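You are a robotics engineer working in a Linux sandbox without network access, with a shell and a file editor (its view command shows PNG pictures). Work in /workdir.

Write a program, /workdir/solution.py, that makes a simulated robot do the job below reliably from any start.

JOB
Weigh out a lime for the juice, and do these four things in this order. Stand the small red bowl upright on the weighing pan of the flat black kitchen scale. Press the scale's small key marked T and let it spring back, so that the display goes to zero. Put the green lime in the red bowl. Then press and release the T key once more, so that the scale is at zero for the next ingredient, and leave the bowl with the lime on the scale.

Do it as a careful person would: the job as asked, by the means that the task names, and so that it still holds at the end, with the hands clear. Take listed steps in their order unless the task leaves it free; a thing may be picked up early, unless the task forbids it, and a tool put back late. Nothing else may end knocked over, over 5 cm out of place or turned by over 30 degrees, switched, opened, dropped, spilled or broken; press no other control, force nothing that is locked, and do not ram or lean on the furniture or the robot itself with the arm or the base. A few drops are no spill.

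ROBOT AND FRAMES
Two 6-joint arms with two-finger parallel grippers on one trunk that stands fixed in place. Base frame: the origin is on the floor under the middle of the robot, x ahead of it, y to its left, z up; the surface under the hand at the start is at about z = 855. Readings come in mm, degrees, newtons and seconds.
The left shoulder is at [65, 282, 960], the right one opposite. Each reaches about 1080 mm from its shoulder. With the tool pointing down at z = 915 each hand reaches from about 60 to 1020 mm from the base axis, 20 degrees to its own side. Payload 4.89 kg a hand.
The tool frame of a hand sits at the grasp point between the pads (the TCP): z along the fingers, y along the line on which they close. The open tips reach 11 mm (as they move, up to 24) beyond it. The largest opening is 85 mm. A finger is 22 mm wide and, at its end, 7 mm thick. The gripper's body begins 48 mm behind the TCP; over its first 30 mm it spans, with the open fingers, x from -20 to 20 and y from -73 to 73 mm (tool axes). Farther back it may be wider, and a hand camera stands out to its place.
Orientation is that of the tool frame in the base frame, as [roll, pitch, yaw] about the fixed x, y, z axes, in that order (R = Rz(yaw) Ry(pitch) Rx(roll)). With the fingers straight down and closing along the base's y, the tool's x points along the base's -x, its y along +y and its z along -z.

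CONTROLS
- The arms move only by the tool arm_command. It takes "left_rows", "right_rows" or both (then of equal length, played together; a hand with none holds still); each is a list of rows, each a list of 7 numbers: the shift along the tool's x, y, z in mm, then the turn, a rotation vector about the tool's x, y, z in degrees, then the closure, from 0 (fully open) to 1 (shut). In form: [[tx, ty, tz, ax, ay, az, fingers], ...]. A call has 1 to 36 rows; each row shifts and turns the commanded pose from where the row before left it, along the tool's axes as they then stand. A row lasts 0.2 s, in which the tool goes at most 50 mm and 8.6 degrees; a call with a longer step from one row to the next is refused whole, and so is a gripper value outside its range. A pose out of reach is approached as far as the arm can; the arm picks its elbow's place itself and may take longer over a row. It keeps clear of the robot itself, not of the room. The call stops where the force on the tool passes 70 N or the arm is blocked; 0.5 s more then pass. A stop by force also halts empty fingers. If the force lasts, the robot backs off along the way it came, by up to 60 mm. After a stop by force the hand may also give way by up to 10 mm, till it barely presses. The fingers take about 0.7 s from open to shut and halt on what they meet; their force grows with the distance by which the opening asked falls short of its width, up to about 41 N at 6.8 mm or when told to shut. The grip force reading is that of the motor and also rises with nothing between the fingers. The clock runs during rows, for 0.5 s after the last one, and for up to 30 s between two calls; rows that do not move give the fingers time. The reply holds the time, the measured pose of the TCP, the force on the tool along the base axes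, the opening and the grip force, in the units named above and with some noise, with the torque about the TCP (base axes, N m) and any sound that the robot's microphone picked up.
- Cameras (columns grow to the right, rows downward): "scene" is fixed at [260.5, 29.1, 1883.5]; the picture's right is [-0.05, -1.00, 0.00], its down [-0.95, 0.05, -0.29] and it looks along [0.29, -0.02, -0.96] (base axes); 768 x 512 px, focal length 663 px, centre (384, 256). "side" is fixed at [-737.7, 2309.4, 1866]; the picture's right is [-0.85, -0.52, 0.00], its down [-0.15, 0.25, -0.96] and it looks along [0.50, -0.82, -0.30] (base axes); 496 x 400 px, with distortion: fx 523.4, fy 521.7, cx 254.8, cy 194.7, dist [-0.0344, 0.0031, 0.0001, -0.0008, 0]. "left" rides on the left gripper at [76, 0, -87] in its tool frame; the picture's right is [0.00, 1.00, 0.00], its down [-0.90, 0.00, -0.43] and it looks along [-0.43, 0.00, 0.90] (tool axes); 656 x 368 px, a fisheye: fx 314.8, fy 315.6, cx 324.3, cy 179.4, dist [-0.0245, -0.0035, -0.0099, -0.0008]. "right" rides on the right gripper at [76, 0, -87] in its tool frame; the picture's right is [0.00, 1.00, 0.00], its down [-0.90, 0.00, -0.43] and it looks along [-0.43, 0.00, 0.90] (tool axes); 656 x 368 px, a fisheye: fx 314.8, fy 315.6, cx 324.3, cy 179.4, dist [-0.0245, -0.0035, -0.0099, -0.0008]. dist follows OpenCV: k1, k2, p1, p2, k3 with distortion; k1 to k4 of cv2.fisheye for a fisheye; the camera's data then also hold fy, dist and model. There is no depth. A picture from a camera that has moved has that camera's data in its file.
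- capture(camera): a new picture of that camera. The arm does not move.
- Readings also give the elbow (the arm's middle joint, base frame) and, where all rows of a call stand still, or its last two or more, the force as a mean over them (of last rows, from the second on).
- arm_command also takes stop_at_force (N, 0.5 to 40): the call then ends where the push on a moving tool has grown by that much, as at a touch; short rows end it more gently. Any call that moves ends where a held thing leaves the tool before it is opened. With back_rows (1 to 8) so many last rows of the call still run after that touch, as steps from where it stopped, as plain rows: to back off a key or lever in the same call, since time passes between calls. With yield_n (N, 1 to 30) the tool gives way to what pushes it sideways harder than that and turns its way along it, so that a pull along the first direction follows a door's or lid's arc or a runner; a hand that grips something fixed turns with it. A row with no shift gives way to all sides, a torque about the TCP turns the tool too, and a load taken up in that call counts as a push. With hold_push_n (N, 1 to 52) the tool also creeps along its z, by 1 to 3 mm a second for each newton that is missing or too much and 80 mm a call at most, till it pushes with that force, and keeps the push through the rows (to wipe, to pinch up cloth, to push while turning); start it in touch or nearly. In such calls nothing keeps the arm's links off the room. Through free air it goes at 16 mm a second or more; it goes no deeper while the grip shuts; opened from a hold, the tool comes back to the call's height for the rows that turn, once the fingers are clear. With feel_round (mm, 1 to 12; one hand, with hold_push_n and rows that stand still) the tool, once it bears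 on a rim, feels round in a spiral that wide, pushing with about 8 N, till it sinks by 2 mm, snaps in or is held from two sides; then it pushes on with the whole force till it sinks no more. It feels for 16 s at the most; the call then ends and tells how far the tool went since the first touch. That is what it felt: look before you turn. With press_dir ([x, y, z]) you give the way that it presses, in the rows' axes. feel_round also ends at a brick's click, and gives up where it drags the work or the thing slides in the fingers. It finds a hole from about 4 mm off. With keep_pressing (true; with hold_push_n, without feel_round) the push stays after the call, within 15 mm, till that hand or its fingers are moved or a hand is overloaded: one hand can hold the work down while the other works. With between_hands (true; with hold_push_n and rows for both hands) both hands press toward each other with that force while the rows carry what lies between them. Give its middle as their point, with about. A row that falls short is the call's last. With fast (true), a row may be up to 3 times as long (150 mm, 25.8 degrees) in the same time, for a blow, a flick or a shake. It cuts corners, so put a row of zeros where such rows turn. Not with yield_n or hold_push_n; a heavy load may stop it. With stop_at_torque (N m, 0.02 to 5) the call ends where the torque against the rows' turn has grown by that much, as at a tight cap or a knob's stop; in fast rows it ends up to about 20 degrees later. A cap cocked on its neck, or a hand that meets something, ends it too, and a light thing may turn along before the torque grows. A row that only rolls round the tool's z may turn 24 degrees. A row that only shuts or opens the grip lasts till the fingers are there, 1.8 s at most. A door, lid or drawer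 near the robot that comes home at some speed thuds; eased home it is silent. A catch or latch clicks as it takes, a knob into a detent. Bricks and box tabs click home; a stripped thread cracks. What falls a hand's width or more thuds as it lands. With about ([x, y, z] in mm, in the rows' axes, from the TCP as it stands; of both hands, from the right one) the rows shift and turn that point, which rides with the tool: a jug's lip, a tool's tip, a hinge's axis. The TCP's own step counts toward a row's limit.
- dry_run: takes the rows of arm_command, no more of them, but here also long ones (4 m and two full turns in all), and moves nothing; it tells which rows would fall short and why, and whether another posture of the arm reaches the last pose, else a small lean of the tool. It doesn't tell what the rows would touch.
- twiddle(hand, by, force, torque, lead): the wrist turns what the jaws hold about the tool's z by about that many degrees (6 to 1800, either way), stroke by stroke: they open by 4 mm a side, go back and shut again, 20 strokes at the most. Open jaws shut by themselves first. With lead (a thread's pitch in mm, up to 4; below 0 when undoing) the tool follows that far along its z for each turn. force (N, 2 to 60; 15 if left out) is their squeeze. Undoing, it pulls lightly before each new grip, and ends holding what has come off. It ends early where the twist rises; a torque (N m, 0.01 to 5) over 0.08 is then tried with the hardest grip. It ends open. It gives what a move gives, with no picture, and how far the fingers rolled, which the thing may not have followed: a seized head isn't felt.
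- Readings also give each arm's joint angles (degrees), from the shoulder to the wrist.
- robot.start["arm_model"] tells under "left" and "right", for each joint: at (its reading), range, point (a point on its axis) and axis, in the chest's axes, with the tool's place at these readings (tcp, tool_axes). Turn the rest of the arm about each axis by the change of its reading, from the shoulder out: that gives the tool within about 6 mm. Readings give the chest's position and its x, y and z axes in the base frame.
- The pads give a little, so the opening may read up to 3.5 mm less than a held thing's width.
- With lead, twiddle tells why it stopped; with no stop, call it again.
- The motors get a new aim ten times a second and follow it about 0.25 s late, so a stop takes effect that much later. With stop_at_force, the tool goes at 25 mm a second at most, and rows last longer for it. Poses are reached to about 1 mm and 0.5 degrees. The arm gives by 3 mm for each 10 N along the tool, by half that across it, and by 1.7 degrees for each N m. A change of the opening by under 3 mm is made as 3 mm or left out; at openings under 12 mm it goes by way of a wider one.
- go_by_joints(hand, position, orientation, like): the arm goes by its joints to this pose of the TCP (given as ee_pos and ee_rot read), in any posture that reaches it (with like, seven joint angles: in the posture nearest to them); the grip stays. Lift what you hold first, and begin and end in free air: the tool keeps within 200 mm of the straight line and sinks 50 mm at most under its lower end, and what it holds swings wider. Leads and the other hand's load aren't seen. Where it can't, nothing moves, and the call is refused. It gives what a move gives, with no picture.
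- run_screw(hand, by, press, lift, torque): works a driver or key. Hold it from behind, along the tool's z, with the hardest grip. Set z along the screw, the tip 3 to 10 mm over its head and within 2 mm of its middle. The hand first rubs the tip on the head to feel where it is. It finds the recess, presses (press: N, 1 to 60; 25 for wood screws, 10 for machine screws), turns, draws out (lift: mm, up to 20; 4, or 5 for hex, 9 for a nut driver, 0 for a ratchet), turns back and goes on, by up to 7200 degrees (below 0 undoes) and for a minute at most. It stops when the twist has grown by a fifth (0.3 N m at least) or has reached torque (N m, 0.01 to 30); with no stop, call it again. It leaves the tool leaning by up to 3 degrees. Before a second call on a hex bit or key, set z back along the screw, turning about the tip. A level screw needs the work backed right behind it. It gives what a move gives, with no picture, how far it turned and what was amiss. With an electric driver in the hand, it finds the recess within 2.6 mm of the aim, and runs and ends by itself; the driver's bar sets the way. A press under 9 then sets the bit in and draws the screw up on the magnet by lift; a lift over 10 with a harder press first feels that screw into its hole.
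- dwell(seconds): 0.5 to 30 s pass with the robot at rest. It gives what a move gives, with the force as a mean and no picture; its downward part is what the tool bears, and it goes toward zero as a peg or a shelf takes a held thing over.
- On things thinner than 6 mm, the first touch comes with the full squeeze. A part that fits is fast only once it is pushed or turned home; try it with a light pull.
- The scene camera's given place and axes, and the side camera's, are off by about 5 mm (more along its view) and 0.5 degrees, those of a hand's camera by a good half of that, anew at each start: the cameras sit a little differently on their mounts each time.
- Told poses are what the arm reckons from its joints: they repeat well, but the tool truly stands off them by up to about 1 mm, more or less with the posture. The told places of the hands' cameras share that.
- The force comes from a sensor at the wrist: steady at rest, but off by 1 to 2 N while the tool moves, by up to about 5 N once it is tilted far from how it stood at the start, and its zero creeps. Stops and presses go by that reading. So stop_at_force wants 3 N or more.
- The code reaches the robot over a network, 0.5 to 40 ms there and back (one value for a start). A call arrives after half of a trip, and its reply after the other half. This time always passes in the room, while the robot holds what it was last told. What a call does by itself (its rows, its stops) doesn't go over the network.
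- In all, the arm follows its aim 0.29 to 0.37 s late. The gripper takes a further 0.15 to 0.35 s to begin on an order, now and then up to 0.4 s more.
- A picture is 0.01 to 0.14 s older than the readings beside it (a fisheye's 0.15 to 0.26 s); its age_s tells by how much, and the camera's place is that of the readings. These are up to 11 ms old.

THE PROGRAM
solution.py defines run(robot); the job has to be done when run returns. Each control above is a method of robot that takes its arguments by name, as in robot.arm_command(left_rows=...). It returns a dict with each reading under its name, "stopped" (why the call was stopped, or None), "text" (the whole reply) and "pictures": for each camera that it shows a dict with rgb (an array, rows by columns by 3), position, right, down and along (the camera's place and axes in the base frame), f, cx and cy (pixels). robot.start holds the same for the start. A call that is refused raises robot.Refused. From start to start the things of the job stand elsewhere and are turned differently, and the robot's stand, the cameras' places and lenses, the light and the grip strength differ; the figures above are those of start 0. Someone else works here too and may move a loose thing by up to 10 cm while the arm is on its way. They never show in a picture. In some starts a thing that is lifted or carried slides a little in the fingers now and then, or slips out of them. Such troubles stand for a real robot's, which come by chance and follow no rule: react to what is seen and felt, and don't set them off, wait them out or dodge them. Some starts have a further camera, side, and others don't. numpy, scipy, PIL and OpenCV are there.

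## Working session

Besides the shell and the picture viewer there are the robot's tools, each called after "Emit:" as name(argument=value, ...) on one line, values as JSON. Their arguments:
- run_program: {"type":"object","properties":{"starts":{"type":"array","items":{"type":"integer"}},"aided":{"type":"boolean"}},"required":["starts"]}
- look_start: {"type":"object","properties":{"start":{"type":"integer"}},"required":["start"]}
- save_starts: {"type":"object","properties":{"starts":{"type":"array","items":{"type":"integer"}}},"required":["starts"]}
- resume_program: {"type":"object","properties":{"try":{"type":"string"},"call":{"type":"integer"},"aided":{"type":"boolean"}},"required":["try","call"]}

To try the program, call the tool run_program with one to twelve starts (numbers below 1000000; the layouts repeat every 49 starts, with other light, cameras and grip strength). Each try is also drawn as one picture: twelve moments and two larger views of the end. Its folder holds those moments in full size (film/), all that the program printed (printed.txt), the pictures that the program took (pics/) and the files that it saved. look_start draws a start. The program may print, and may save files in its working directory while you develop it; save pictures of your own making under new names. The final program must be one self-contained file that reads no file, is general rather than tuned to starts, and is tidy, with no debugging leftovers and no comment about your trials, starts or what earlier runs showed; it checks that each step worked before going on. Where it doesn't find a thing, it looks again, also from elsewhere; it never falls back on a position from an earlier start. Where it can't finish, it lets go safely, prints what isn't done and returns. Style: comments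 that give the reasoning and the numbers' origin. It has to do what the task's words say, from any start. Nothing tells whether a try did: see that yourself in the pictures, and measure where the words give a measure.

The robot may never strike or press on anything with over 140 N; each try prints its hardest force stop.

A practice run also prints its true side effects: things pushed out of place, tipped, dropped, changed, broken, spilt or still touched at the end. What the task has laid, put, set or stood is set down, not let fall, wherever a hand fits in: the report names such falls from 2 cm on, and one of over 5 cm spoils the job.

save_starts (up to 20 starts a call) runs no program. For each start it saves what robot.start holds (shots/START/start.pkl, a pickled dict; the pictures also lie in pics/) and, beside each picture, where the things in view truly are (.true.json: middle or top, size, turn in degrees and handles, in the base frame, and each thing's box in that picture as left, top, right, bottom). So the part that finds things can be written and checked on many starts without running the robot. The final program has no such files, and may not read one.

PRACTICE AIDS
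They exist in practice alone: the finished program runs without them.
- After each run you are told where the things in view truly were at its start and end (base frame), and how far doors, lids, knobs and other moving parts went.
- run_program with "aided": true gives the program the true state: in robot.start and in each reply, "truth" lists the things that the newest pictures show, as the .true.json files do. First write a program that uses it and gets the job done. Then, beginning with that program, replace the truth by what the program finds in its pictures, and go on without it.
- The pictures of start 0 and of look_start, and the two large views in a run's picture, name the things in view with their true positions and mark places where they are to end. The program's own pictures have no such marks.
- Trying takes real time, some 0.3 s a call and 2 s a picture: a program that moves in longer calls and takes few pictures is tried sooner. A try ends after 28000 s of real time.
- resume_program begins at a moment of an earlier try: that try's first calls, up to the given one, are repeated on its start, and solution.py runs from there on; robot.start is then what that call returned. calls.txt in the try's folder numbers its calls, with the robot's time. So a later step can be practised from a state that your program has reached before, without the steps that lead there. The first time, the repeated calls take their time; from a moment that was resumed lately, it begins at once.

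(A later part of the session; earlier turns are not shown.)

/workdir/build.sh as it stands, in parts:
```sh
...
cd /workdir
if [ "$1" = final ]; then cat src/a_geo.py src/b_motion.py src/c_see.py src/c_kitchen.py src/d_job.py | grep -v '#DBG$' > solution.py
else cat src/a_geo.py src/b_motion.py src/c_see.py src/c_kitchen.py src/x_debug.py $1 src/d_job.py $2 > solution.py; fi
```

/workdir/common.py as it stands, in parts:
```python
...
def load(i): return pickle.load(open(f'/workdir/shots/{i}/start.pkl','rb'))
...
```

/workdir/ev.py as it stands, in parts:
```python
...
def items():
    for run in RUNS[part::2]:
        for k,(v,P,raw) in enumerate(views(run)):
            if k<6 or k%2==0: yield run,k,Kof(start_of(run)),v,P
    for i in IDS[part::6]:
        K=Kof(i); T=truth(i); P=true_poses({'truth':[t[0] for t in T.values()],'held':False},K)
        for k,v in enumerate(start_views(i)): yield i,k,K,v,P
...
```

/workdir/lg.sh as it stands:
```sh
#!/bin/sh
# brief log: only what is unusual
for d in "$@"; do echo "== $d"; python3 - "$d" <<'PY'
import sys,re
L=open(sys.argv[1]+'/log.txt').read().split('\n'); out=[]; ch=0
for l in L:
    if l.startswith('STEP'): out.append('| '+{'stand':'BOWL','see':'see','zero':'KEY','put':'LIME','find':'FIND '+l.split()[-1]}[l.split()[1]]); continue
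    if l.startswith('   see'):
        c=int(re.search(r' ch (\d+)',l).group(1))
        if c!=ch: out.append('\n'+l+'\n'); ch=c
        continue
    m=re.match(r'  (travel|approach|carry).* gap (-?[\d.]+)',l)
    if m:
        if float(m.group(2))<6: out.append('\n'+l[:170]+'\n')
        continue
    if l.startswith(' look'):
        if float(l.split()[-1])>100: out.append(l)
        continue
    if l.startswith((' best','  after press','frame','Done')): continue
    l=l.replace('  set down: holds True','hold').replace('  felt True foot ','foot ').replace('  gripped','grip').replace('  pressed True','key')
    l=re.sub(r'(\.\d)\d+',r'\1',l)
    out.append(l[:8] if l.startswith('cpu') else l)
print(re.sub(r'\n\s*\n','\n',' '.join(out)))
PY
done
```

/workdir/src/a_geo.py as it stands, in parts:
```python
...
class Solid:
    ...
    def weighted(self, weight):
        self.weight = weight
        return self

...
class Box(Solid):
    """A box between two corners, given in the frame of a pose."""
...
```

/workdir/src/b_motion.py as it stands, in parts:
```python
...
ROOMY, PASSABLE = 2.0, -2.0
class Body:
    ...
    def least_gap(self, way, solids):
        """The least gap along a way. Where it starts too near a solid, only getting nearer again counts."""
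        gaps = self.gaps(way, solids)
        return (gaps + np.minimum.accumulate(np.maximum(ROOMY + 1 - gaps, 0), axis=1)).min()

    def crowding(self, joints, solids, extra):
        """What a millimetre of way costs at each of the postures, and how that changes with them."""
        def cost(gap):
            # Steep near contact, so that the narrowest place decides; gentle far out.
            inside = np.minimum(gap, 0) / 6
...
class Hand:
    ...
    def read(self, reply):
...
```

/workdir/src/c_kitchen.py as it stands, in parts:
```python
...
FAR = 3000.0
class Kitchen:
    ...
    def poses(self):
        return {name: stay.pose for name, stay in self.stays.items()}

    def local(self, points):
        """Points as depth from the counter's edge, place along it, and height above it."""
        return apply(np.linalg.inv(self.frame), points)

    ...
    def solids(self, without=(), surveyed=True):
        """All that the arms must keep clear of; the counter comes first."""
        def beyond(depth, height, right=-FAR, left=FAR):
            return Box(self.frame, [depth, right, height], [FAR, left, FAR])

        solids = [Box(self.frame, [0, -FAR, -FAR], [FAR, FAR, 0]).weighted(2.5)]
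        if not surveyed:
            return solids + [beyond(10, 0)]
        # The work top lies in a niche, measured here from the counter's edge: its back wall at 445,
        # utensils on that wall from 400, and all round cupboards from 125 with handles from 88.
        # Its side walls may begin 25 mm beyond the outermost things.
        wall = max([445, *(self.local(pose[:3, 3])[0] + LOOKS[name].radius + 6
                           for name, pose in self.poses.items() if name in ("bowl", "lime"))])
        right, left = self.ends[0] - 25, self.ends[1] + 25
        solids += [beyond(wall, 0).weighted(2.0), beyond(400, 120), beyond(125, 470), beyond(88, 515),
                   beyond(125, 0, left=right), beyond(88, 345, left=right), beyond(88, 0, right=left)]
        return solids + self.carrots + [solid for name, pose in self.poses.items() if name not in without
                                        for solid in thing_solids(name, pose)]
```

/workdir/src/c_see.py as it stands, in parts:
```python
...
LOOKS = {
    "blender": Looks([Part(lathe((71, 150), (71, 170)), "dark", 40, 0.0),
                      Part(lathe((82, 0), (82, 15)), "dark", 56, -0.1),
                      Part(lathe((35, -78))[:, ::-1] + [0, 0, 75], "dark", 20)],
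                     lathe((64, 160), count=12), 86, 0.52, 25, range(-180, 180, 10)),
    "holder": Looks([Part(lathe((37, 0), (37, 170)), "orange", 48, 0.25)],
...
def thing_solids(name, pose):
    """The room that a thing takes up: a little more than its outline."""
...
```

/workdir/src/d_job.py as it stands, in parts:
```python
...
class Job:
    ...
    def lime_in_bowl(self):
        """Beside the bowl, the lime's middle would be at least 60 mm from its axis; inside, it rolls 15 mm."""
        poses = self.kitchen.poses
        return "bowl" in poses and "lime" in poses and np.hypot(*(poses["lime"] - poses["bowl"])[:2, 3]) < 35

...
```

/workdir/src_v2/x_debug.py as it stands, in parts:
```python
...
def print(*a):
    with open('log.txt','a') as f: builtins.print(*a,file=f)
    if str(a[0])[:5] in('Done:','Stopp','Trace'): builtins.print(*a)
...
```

```bash
cd /workdir; ./lg.sh runs/028_* | cut -c1-420
```

```text
== runs/028_start3433
| BOWL  pinch left [261.  62.  39.  -1.   9.] gap 15.9  chosen L16 grip bowl 7.2 40.3 hold 7.2 foot 18.7 | see | KEY key -2.2 | see | LIME grip lime 36.5 19.7 hold 36.5 foot 23.3 
   see 19 r bl67,445 BO-1,1 br192,564 ho74,719 ju99,903 LI-17,8 SC-20,0 Z None ch 1 c 2
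 | see | KEY key -2.0 | see cpu 33 { 
== runs/028_start3441
| BOWL  pinch left [198.  44.  -0.   1.   9.] gap 15.4  chosen L15 grip bowl 5.6 38.6 hold 5.6 foot 18.3 | see | KEY key -1.2 | see | LIME grip lime 36.0 19.0 hold 36.0 foot 22.5 
   see 19 r bl63,444 BO-7,-2 br190,562 ho72,718 ju100,901 LI-12,20 SC-26,-1 Z False ch 1 c 2
 | see | KEY key -1.5 | see cpu 33 { 
== runs/028_start3443
| BOWL  pinch left [254.  62.  47.   1.   7.] gap 11.9  chosen L10 grip bowl 4.7 37.3 hold 4.7 foot 16.7 | see | KEY key -1.6 | see 
   see 14 r BL65,446 BO-51,-8 br191,566 ho71,721 ju98,905 LI-35,183 SC-22,1 Z True ch 1 c 2
 | BOWL  pinch left [137.  62.   0.   1.   7.] gap 21.1  chosen L9 grip bowl 2.7 35.3 hold 2.7 foot 18.1 | see | KEY key -1.2 | see | LIME grip lime 36.3 22.3 hold 36.3 foot 23.5 
   see 29 r bl65,447 BO-3,2 br192,566 ho71,721 ju99,905 LI-14,20 SC-21,1 Z False ch 2 c 2
 | see | KEY key -1.5 | see cpu 42 { 
== runs/028_start3451
| BOWL  pinch left [209.  36.   6.   1.   7.] gap 15.1  chosen L15 grip bowl 5.6 23.4 hold 5.6 foot 18.5 | see | KEY key -2.8 | see | LIME grip lime 36.9 15.8 hold 36.9 foot 24.4 | see | KEY key -3.1 | see cpu 54 { 
== runs/028_start3453
| BOWL  pinch left [222.  39.  21.   1.   6.] gap 15.0  chosen L15 grip bowl 5.9 34.1 hold 5.9 foot 17.9 | see | KEY key -1.7 | see | LIME grip lime 36.3 22.4 hold 36.3 foot 23.3 
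   see 19 r bl64,446 BO-3,0 br189,565 ho71,721 ju99,905 LI-12,14 SC-24,1 Z False ch 1 c 3
 | see | KEY key -1.1 | see cpu 36 { 
== runs/028_start3454

  travel left gap 0.2 len 2337 Box#1 -44 at 0/587 ball hand[ -6.  68. -40.] K[-105.  445.  368.]
  travel right gap -65.6 len 683 Balls#4 -66 at 171/172 ball hand[-49.  13. -84.] K[-206.  386.  399.]
  travel left gap -0.5 len 1712 Box#1 -44 at 0/430 ball hand[ -6.  68. -40.] K[-105.  445.  368.]
  travel left gap 0.2 len 1278 Box#1 -44 at 0/321 ball hand[ -6.  68. -40.] K[-105.  445.  368.]
  travel right gap -70.9 len 612 Balls#4 -71 at 154/155 ball arm30 K[-470.  473.  507.]
  travel left gap 0.2 len 1578 Box#1 -44 at 0/397 ball hand[ -6.  68. -40.] K[-105.  445.  368.]
  travel left gap -0.5 len 1331 Box#1 -44 at 0/335 ball hand[ -6.  68. -40.] K[-105.  445.  368.]
  travel right gap -20.7 len 699 Balls#4 -21 at 175/176 ball hand[-49. -13. -84.] K[-252.  428.  349.]
  travel left gap -0.4 len 1588 Box#1 -44 at 0/399 ball hand[ -6.  68. -40.] K[-105.  445.  368.]
  travel left gap -0.1 len 1921 Box#1 -44 at 0/483 ball hand[ -6.  68. -40.] K[-105.  445.  368.]
  travel left gap 0.0 len 1566 Box#1 -44 at 0/393 ball hand[ -6.  68. -40.] K[-105.  445.  368.]
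  travel left gap -0.0 len 1452 Box#1 -44 at 0/365 ball hand[ -6.  68. -40.] K[-105.  445.  368.]
  travel right gap -31.5 len 687 Balls#4 -31 at 172/173 ball arm26 K[-470.  346.  300.]
  travel left gap 0.2 len 1596 Box#1 -44 at 0/401 ball hand[ -6.  68. -40.] K[-105.  445.  368.]
  look right cost 1169 | BOWL 
  travel left gap 3.0 len 765 Post#21 3 at 0/193 ball arm6 K[-649.  381.  387.]
  pinch left [295.  62.  39.   1.   6.] gap 15.1  chosen L15 grip bowl 6.7 37.2 hold 6.7 foot 17.0 | see | KEY key -2.0 | see | LIME grip lime 36.7 18.0 hold 36.7 foot 23.4 
   see 20 l bl68,445 BO5,0 br193,565 ho72,719 LI21,-9 SC-14,-2 Z None ch 1 c 2
 | see | KEY key -3.0 | see cpu 77 { 
== runs/028_start3457

   see 2 r BL64,445 BO230,664 HO73,719 ju90,906 LI0,276 SC-24,0 Z None ch 1 c 1
 | BOWL  pinch left [204.  40.   2.   1.   8.] gap 15.8  chosen L16 grip bowl 5.9 36.4   reply: stopped in row 24 (left hand): the held thing left the tool; the commanded  0.0   STOPPED left None [-65.6 598.7  73.9] Post#18 48 at 0/1 ball hand[-14. -79.  56.] K[ 13. 654.  54.]   set down: holds False 0.0 
   see 10 l bl63,447 BO52,609 BR190,566 HO72,722 ju99,906 li0,279 sc-24,2 Z None ch 2 c 1
 | BOWL  pinch left [185.  62.  -0.  -1.  10.] gap 20.7  chosen L19 grip bowl 5.9 37.3 hold 5.9 foot 18.0 | see | KEY key -2.7 | see | LIME grip lime 36.3 15.6 hold 36.3 foot 23.4 
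   see 24 r bl64,447 BO-5,4 br191,566 ho72,722 ju99,906 LI-20,16 SC-24,1 Z None ch 3 c 2
 | see | KEY key -2.1 | see cpu 52 { 
== runs/028_start3466
| BOWL  pinch left [206.  31.  -2.   1.   5.] gap 13.8  chosen L14 grip bowl 5.1 40.2 hold 5.1 foot 17.1 | see | KEY key -3.7 | see | LIME grip lime 35.8 25.8 hold 35.8 foot 23.8 
   see 19 r bl69,446 BO0,0 br195,566 ho76,720 ju103,905 LI-9,19 SC-17,1 Z None ch 1 c 3
 | see | KEY key -1.8 | see cpu 42 { 
== runs/028_start3468
| BOWL  pinch left [251.  62.  47.   1.   6.] gap 10.6 
  carry bowl left end 28.0 gap 5.5 worst 35 Post#18 6 at 0/494 ball arm34 K[ 34. 630. 177.]
  chosen L8  pinch left [221.  32.  20.   1.   8.] gap 4.1  pinch left [171.  45. -36.   1.   7.] gap 3.4  pinch left [259.  62.  51.  -1.   9.] gap -0.7 grip bowl 6.9 36.1 hold 6.9 foot 18.1 | see | KEY key -1.8 | see | LIME grip lime 36.4 22.6 hold 36.4 foot 23.6 
   see 19 r bl66,445 BO-2,3 br193,564 ho73,720 ju99,903 LI-8,22 SC-22,0 Z False ch 1 c 1
 | see | KEY key -1.5 | see cpu 30 { 
== runs/028_start3469

   see 1 r BL216,167 LI175,6 Z None ch 1 c 2
  travel right gap 3.0 len 1653 Box#1 -110 at 0/415 ball hand[ -6. -68. -40.] K[-39. 152. 354.]
  travel left gap -13.9 len 285 Balls#4 -14 at 72/73 ball arm32 K[-408.  150.  459.]
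 | BOWL  pinch left [150.  31.  -2.  -1.   5.] gap 10.0  chosen l10  pinch right [131.  31.  10.  -1.   5.] gap -12.2  pinch left [174.  34.  25.  -1.   5.] gap 8.7  pinch right [184.  62.  56.   1.   6.] gap -14.5  pinch left [176.  43.  34.   1.   5.] gap 5.8 
  carry bowl left end 37.5 gap 5.8 worst 5 Post#16 6 at 0/200 ball hand[-49. -13. -84.] K[ 49. 676.  82.]
  pinch right [240.  32.   4.   1.  11.] gap -19.9  pinch left [139.  31.  -4.   1.   5.] gap 3.1  pinch right [191.  38. -41.  -1.   5.] gap -19.3 grip bowl 6.0 21.6 
  carry bowl left end 37.5 gap 5.9 worst 15 room 6 at 0/162 joints [ 39.  86.  11. 156. 100. -85.]
 hold 5.6 foot 1.5 | BOWL  pinch left [153.  62.  -0.  -1.  10.] gap 20.7  chosen l21  pinch right [185.  62.  -0.  -1.  10.] gap 20.7  chosen R19 
   see 15 r bl64,447 BO-93,705 br189,566 ho69,722 JU93,905 li24,286 sc-20,0 Z None ch 2 c 2
 | BOWL  pinch right [193.  62.  -0.  -1.  10.] gap 20.7  chosen R18 grip bowl 6.0 21.9 hold 6.0 foot 17.7 | see | KEY key -2.4 | see | LIME grip lime 36.9 13.8 hold 36.9 foot 23.3 | see | KEY key -2.2 | see cpu 65 { 
== runs/028_start3472
| BOWL  pinch left [250.  62.  43.   1.   8.] gap 15.5  chosen L15 
   see 7 l bl67,443 BO176,732 BR193,563 ho74,719 ju113,896 li30,179 sc-19,-1 Z None ch 1 c 3
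 | BOWL  pinch left [271.  54.  38.   1.  11.] gap 5.8 
  carry bowl left end 28.0 gap 4.6 worst 37 Post#21 5 at 0/390 ball hand[-41. -76.  30.] K[154. 771.  47.]
  chosen L6  pinch left [267.  53.  34.  -1.   8.] gap 6.5 
  carry bowl left end 28.0 gap 4.5 worst 39 Post#21 5 at 0/368 ball hand[42. 74. 34.] K[154. 771.  48.]
  chosen L6  pinch left [238.  34.  15.  -1.   5.] gap 7.4  chosen L7  pinch left [247.  31.  22.   1.   5.] gap 7.0 grip bowl 2.7 26.1 hold 2.7 foot 18.9 | see | KEY key -2.3 | see | LIME grip lime 36.5 17.4 hold 36.5 foot 23.6 
   see 21 r bl67,444 BO-1,-1 br193,563 ho75,719 ju113,896 LI0,18 SC-19,-1 Z False ch 2 c 2
 | see | KEY key -1.7 | see cpu 61 { 
== runs/028_start3477
| BOWL  pinch left [191.  41.  -5.   1.   8.] gap 15.6  chosen L15 grip bowl 3.1 24.3 hold 3.1 foot 17.0 | see | KEY key -3.1 | see | LIME grip lime 36.4 14.5 hold 36.4 foot 23.5 
   see 19 r bl64,445 BO3,2 br190,566 ho70,721 ju96,905 LI-1,21 SC-19,0 Z False ch 1 c 2
 | see | KEY key -2.5 | see cpu 51 { 
```

View /workdir/runs/028_start3443/film.png

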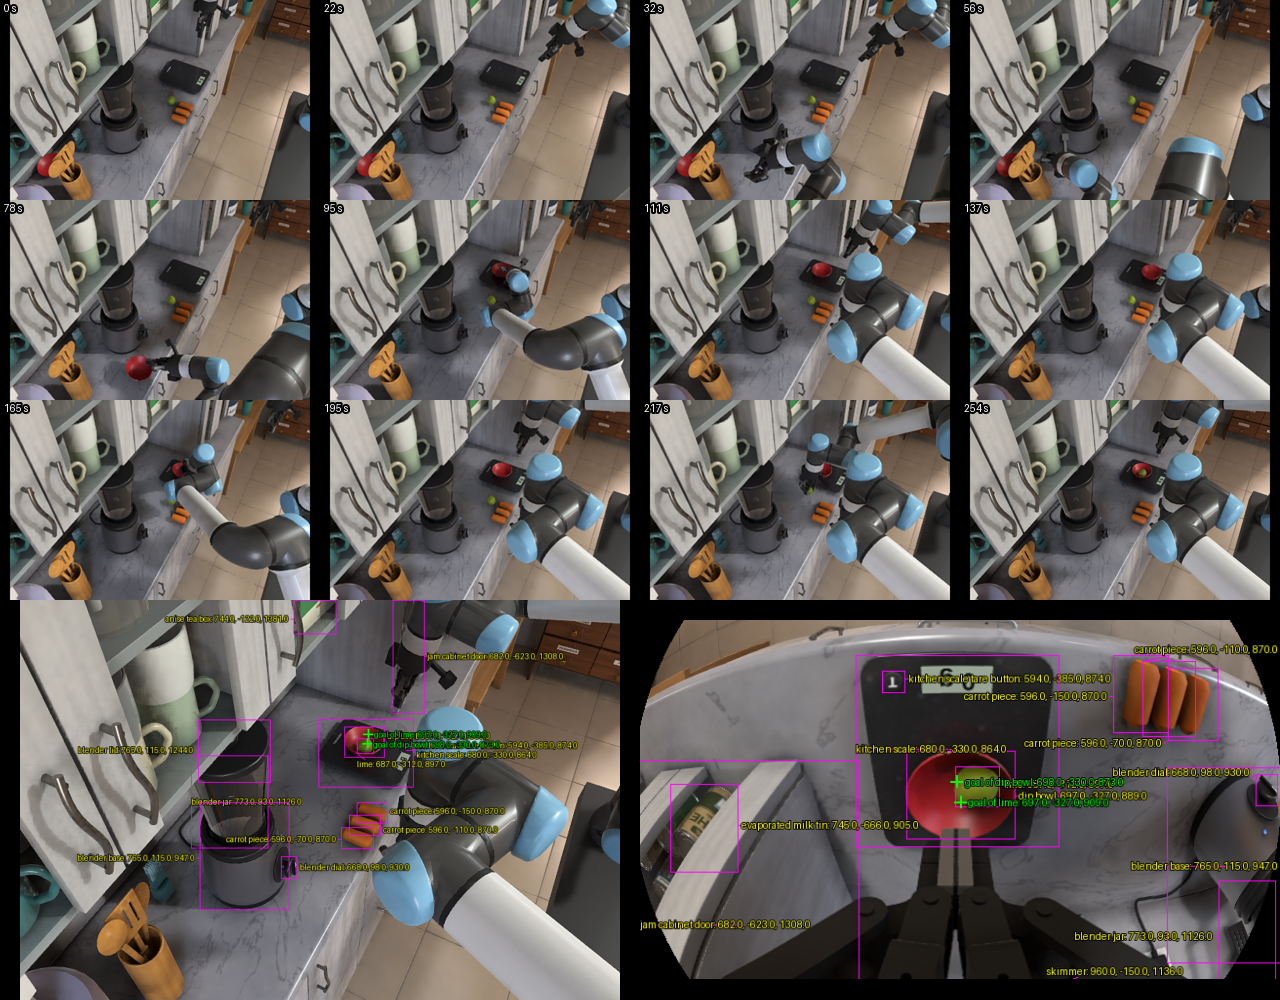

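```bash
cd /workdir && head -12 runs/028_start3454/log.txt | cut -c1-150; python3 - <<'E'
import pickle, numpy as np, solution as S
D=pickle.load(open('runs/028_start3454/views2.pkl','rb'))
print(D['start']['left_ee_pos'],D['start']['right_ee_pos'])
for v in D['views'][:3]: print(v['side'],v['tool'][:3,3].round(),v['tool'][:3,2].round(2),{k:np.degrees(j).round() for k,j in v['joints'].items()})
E
grep -l "Box#1 -[0-9]* at 0/" runs/0{16,17,18,19,22}_*/log.txt
```

```text
frame [390. 382.] 44.4
   see 1 l BL216,173 BO356,412 BR344,294 HO223,449 LI124,-73 Z None ch 0 c 1
   see 1 r bl67,445 bo207,683 br194,566 ho73,721 LI-26,198 SC-16,0 Z None ch 0 c 1
   see 1 l BL67,445 BO206,684 BR193,566 HO73,721 LI-26,198 SC-17,0 Z None ch 0 c 1
   see 1 r bl67,445 bo206,683 br193,566 ho73,721 LI-26,198 SC-16,0 Z None ch 0 c 1
 look right cost 7
  travel left gap 0.2 len 2337 Box#1 -44 at 0/587 ball hand[ -6.  68. -40.] K[-105.  445.  368.]
  travel right gap -65.6 len 683 Balls#4 -66 at 171/172 ball hand[-49.  13. -84.] K[-206.  386.  399.]
 look left cost 17
  travel right gap 16.0 len 184 
  travel left gap -0.5 len 1712 Box#1 -44 at 0/430 ball hand[ -6.  68. -40.] K[-105.  445.  368.]
 look right cost 5
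[305.8, 469.7, 1183.0] [560.5, 19.7, 1094.5]
left [ 306.  470. 1183.] [ 0.25 -0.   -0.97] {'left': array([-59., -49., 114.,  73.,  78., -59.]), 'right': array([30., 22., 70., 92., 90., 30.])}
right [ 400.   19. 1094.] [ 0.31  0.   -0.95] {'left': array([-59., -49., 114.,  73.,  78., -59.]), 'right': array([ 44.,   2., 100., 115., 102.,  42.])}
right [ 525.  164. 1158.] [ 0.35  0.35 -0.87] {'left': array([-59., -49., 114.,  73.,  78., -59.]), 'right': array([ 40.,  19.,  78., 126.,  88.,  -3.])}
runs/017_start122/log.txt
runs/017_start137/log.txt
runs/018_start171/log.txt
runs/018_start186/log.txt
runs/022_start2964/log.txt
runs/022_start2979/log.txt
```

```bash
cd /workdir && python3 - <<'E'
p='src/b_motion.py'
s=open(p).read()
old='''        """The least gap along a way. Where it starts too near a solid, only getting nearer again counts."""
        gaps = self.gaps(way, solids)
        return (gaps + np.minimum.accumulate(np.maximum(ROOMY + 1 - gaps, 0), axis=1)).min()
'''
new='''        """The least gap along a way. Where it starts too near a solid, only getting nearer again counts.

        A start deep inside a solid shows that it is drawn too large there; a third of the depth is forgiven on top.
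        """
        gaps = self.gaps(way, solids)
        shortfall = np.minimum.accumulate(np.maximum(ROOMY + 1 - gaps, 0), axis=1)
        return (gaps + shortfall + np.maximum(shortfall - 10, 0) / 3).min()
'''
assert old in s
open(p,'w').write(s.replace(old,new))
p='src/d_job.py'
s=open(p).read()
s=s.replace("inside, it rolls 15 mm.","inside, it rolls some 20.")
open(p,'w').write(s)
E
./build.sh; grep -h "Box#1 -[0-9]* at 0/" runs/0{16,17,18,19,22}_*/log.txt | cut -c1-110; sed -n 1,60p feas.py
```

```text
  travel left gap -55.2 len 1293 Box#1 -55 at 0/325 ball hand[ -6.  68. -40.] K[-94. 382. 337.]
  travel right gap -51.9 len 1249 Box#1 -52 at 0/314 ball hand[ -6. -68. -40.] K[-97. 188. 302.]
  travel left gap 3.0 len 1981 Box#1 -48 at 0/497 ball hand[ -6.  68. -40.] K[-101.  440.  268.]
  travel right gap 3.0 len 1643 Box#1 -47 at 0/412 ball hand[ -6. -68. -40.] K[-102.  129.  294.]
  travel left gap 3.0 len 1474 Box#1 -98 at 0/370 ball hand[ -6.  68. -40.] K[-51. 360. 332.]
  travel right gap 3.0 len 1277 Box#1 -54 at 0/321 ball hand[ -6. -68. -40.] K[-95. 152. 262.]
"""offline: which bowl spots can be gripped and carried. usage: feas.py start 'x0,x1,dx' 'y0,y1,dy'"""
import sys,time,importlib.util,numpy as np,builtins
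from common import load,kframe
spec=importlib.util.spec_from_file_location('S','/workdir/solution.py'); S=importlib.util.module_from_spec(spec); spec.loader.exec_module(S)
LOG=[]
S.print=lambda *a: LOG.append(' '.join(map(str,a)))
class R:
    class Refused(Exception): pass
def make(i,bowl,lime=(0,200)):
    r=R(); r.start=load(i); job=S.Job(r); o,Rk=kframe(i); K=S.make_pose(Rk,[o[0],o[1],855.])
    fr=K@S.flat_pose(-150,0,0); fr=fr@S.flat_pose(0,-(fr[:3,3]@fr[:3,1]),0)
    k=job.kitchen=S.Kitchen(job.hands,fr); job.surveyed=True
    if hasattr(S,'DBG'): S.DBG['K']=K
    for n,(x,y,a) in dict(scale=(-19.5,0,0),blender=(67,445,10),holder=(73.5,720,0),brush=(192,565,0),juicer=(100,903,0),bowl=(*bowl,0),lime=(*lime,0)).items():
        k.expect(n,K@S.flat_pose(x,y,a))
    for n,s in k.stays.items():
        s.pose[:3,3]=k.grounded(n,s.pose[None,:3,3])[0]
        al,rad=k.local(s.pose[:3,3])[1],S.LOOKS[n].radius; k.ends=[min(k.ends[0],al-rad),max(k.ends[1],al+rad)]
    k.carrots=[S.Box(K,[-141,159,0],[-63,281,34]).weighted(1.5)]
    for h in job.hands:
        pose,c=job.viewpoint(h,k.poses['bowl'][:3,3]+[0,0,15],0,35,330,('bowl','lime'))
        if c>500: pose=S.make_pose(S.tool_rotation(0,0,0),[350,h.shape.base[1]*1.5,1130])
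        h.pose=pose; h.joints=h.shape.joints(pose)
    return job
def free(x,y):
    return x<=240 and x>-100 and all(np.hypot(x-a,y-b)>r+50 for a,b,r in((67,445,82),(73.5,720,37),(192,565,20),(100,903,100)))
if __name__=='__main__':
    i=int(sys.argv[1]); xs=range(*map(int,sys.argv[2].split(','))); ys=range(*map(int,sys.argv[3].split(',')))
    print('start',i,kframe(i)[0][:2]); print('     '+''.join('%6d'%y for y in ys)); t0=time.time()
    for x in xs:
        row=''
        for y in ys:
            if not free(x,y): row+='     .'; continue
            job=make(i,(x,y)); LOG.clear(); hand,choice,room=job.choose_pinch()
            if room<S.ROOMY: hand,choice=job.choose_hook(room) or (hand,choice)
            b=[l for l in LOG if l.startswith(' chosen')]
            row+='%6s'%('X' if hand is None else b[-1].split()[1])
            if len(sys.argv)>4: print(x,y,*LOG,sep='\n')
        print('%4d '%x+row,flush=True)
    print(round(time.time()-t0),'s')
```

```bash
cd /workdir && python3 - <<'E'
def edit(p, pairs):
    s=open(p).read()
    for old,new in pairs:
        assert s.count(old)==1,(p,s.count(old),old)
        s=s.replace(old,new)
    open(p,'w').write(s)
edit('src/b_motion.py',[('''        A start deep inside a solid shows that it is drawn too large there; a third of the depth is forgiven on top.
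''','''        A start deep inside a solid shows that it is drawn too large there, so up to 8 mm more are forgiven.
'''),('np.maximum(shortfall - 10, 0) / 3','np.clip((shortfall - 10) / 3, 0, 8)')])
s=open('src/c_kitchen.py').read()
old=s[s.index("        solids = [Box(self.frame, [0, -FAR"):]
new='''        # The work top lies in a niche, measured here from the counter's edge: its back wall at 445,
        # utensils on that wall from 400, and all round cupboards from 125 with handles from 88.
        solids = [Box(self.frame, [0, -FAR, -FAR], [FAR, FAR, 0]).weighted(2.5), beyond(125, 470), beyond(88, 515)]
        solids += self.carrots + [solid for name, pose in self.poses.items() if name not in without
                                  for solid in thing_solids(name, pose)]
        if not surveyed:
            # Anything may stand on a counter that hasn't been looked over.
            return solids + [beyond(10, 0)]
        wall = max([445, *(self.local(pose[:3, 3])[0] + LOOKS[name].radius + 6
                           for name, pose in self.poses.items() if name in ("bowl", "lime"))])
        # The side walls may begin 25 mm beyond the outermost things.
        right, left = self.ends[0] - 25, self.ends[1] + 25
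        return solids + [beyond(wall, 0).weighted(2.0), beyond(400, 120),
                         beyond(125, 0, left=right), beyond(88, 345, left=right), beyond(88, 0, right=left)]
'''
open('src/c_kitchen.py','w').write(s.replace(old,new))
E
./build.sh; python3 -c "import solution"; grep -n "solids()\|solids((\|solids(without\|\[1:\]" src/d_job.py src/c_kitchen.py; python3 -c "print([49*k+l for k in (71,72,73) for l in (24,39)])"
```

```text
src/d_job.py:117:        solids = self.kitchen.solids(without, self.surveyed) + STAND
src/d_job.py:208:            hidden = np.any([solid.distance(rays) < 0 for solid in self.kitchen.solids(without)], 0)
src/d_job.py:310:        gaps = [solid.distance(spots + 18 * UP) for solid in self.kitchen.solids((name,))[1:]]
src/d_job.py:376:        hand.send([hand.pose, *back[:int(np.cumprod(gaps[1:] > min(gaps[0] - 1, 6)).sum())]])
src/d_job.py:643:        return steps[3:] if self.lime_in_bowl() else steps[2:] if self.tared and self.kitchen.zero else steps[1:]
[3503, 3518, 3552, 3567, 3601, 3616]
```

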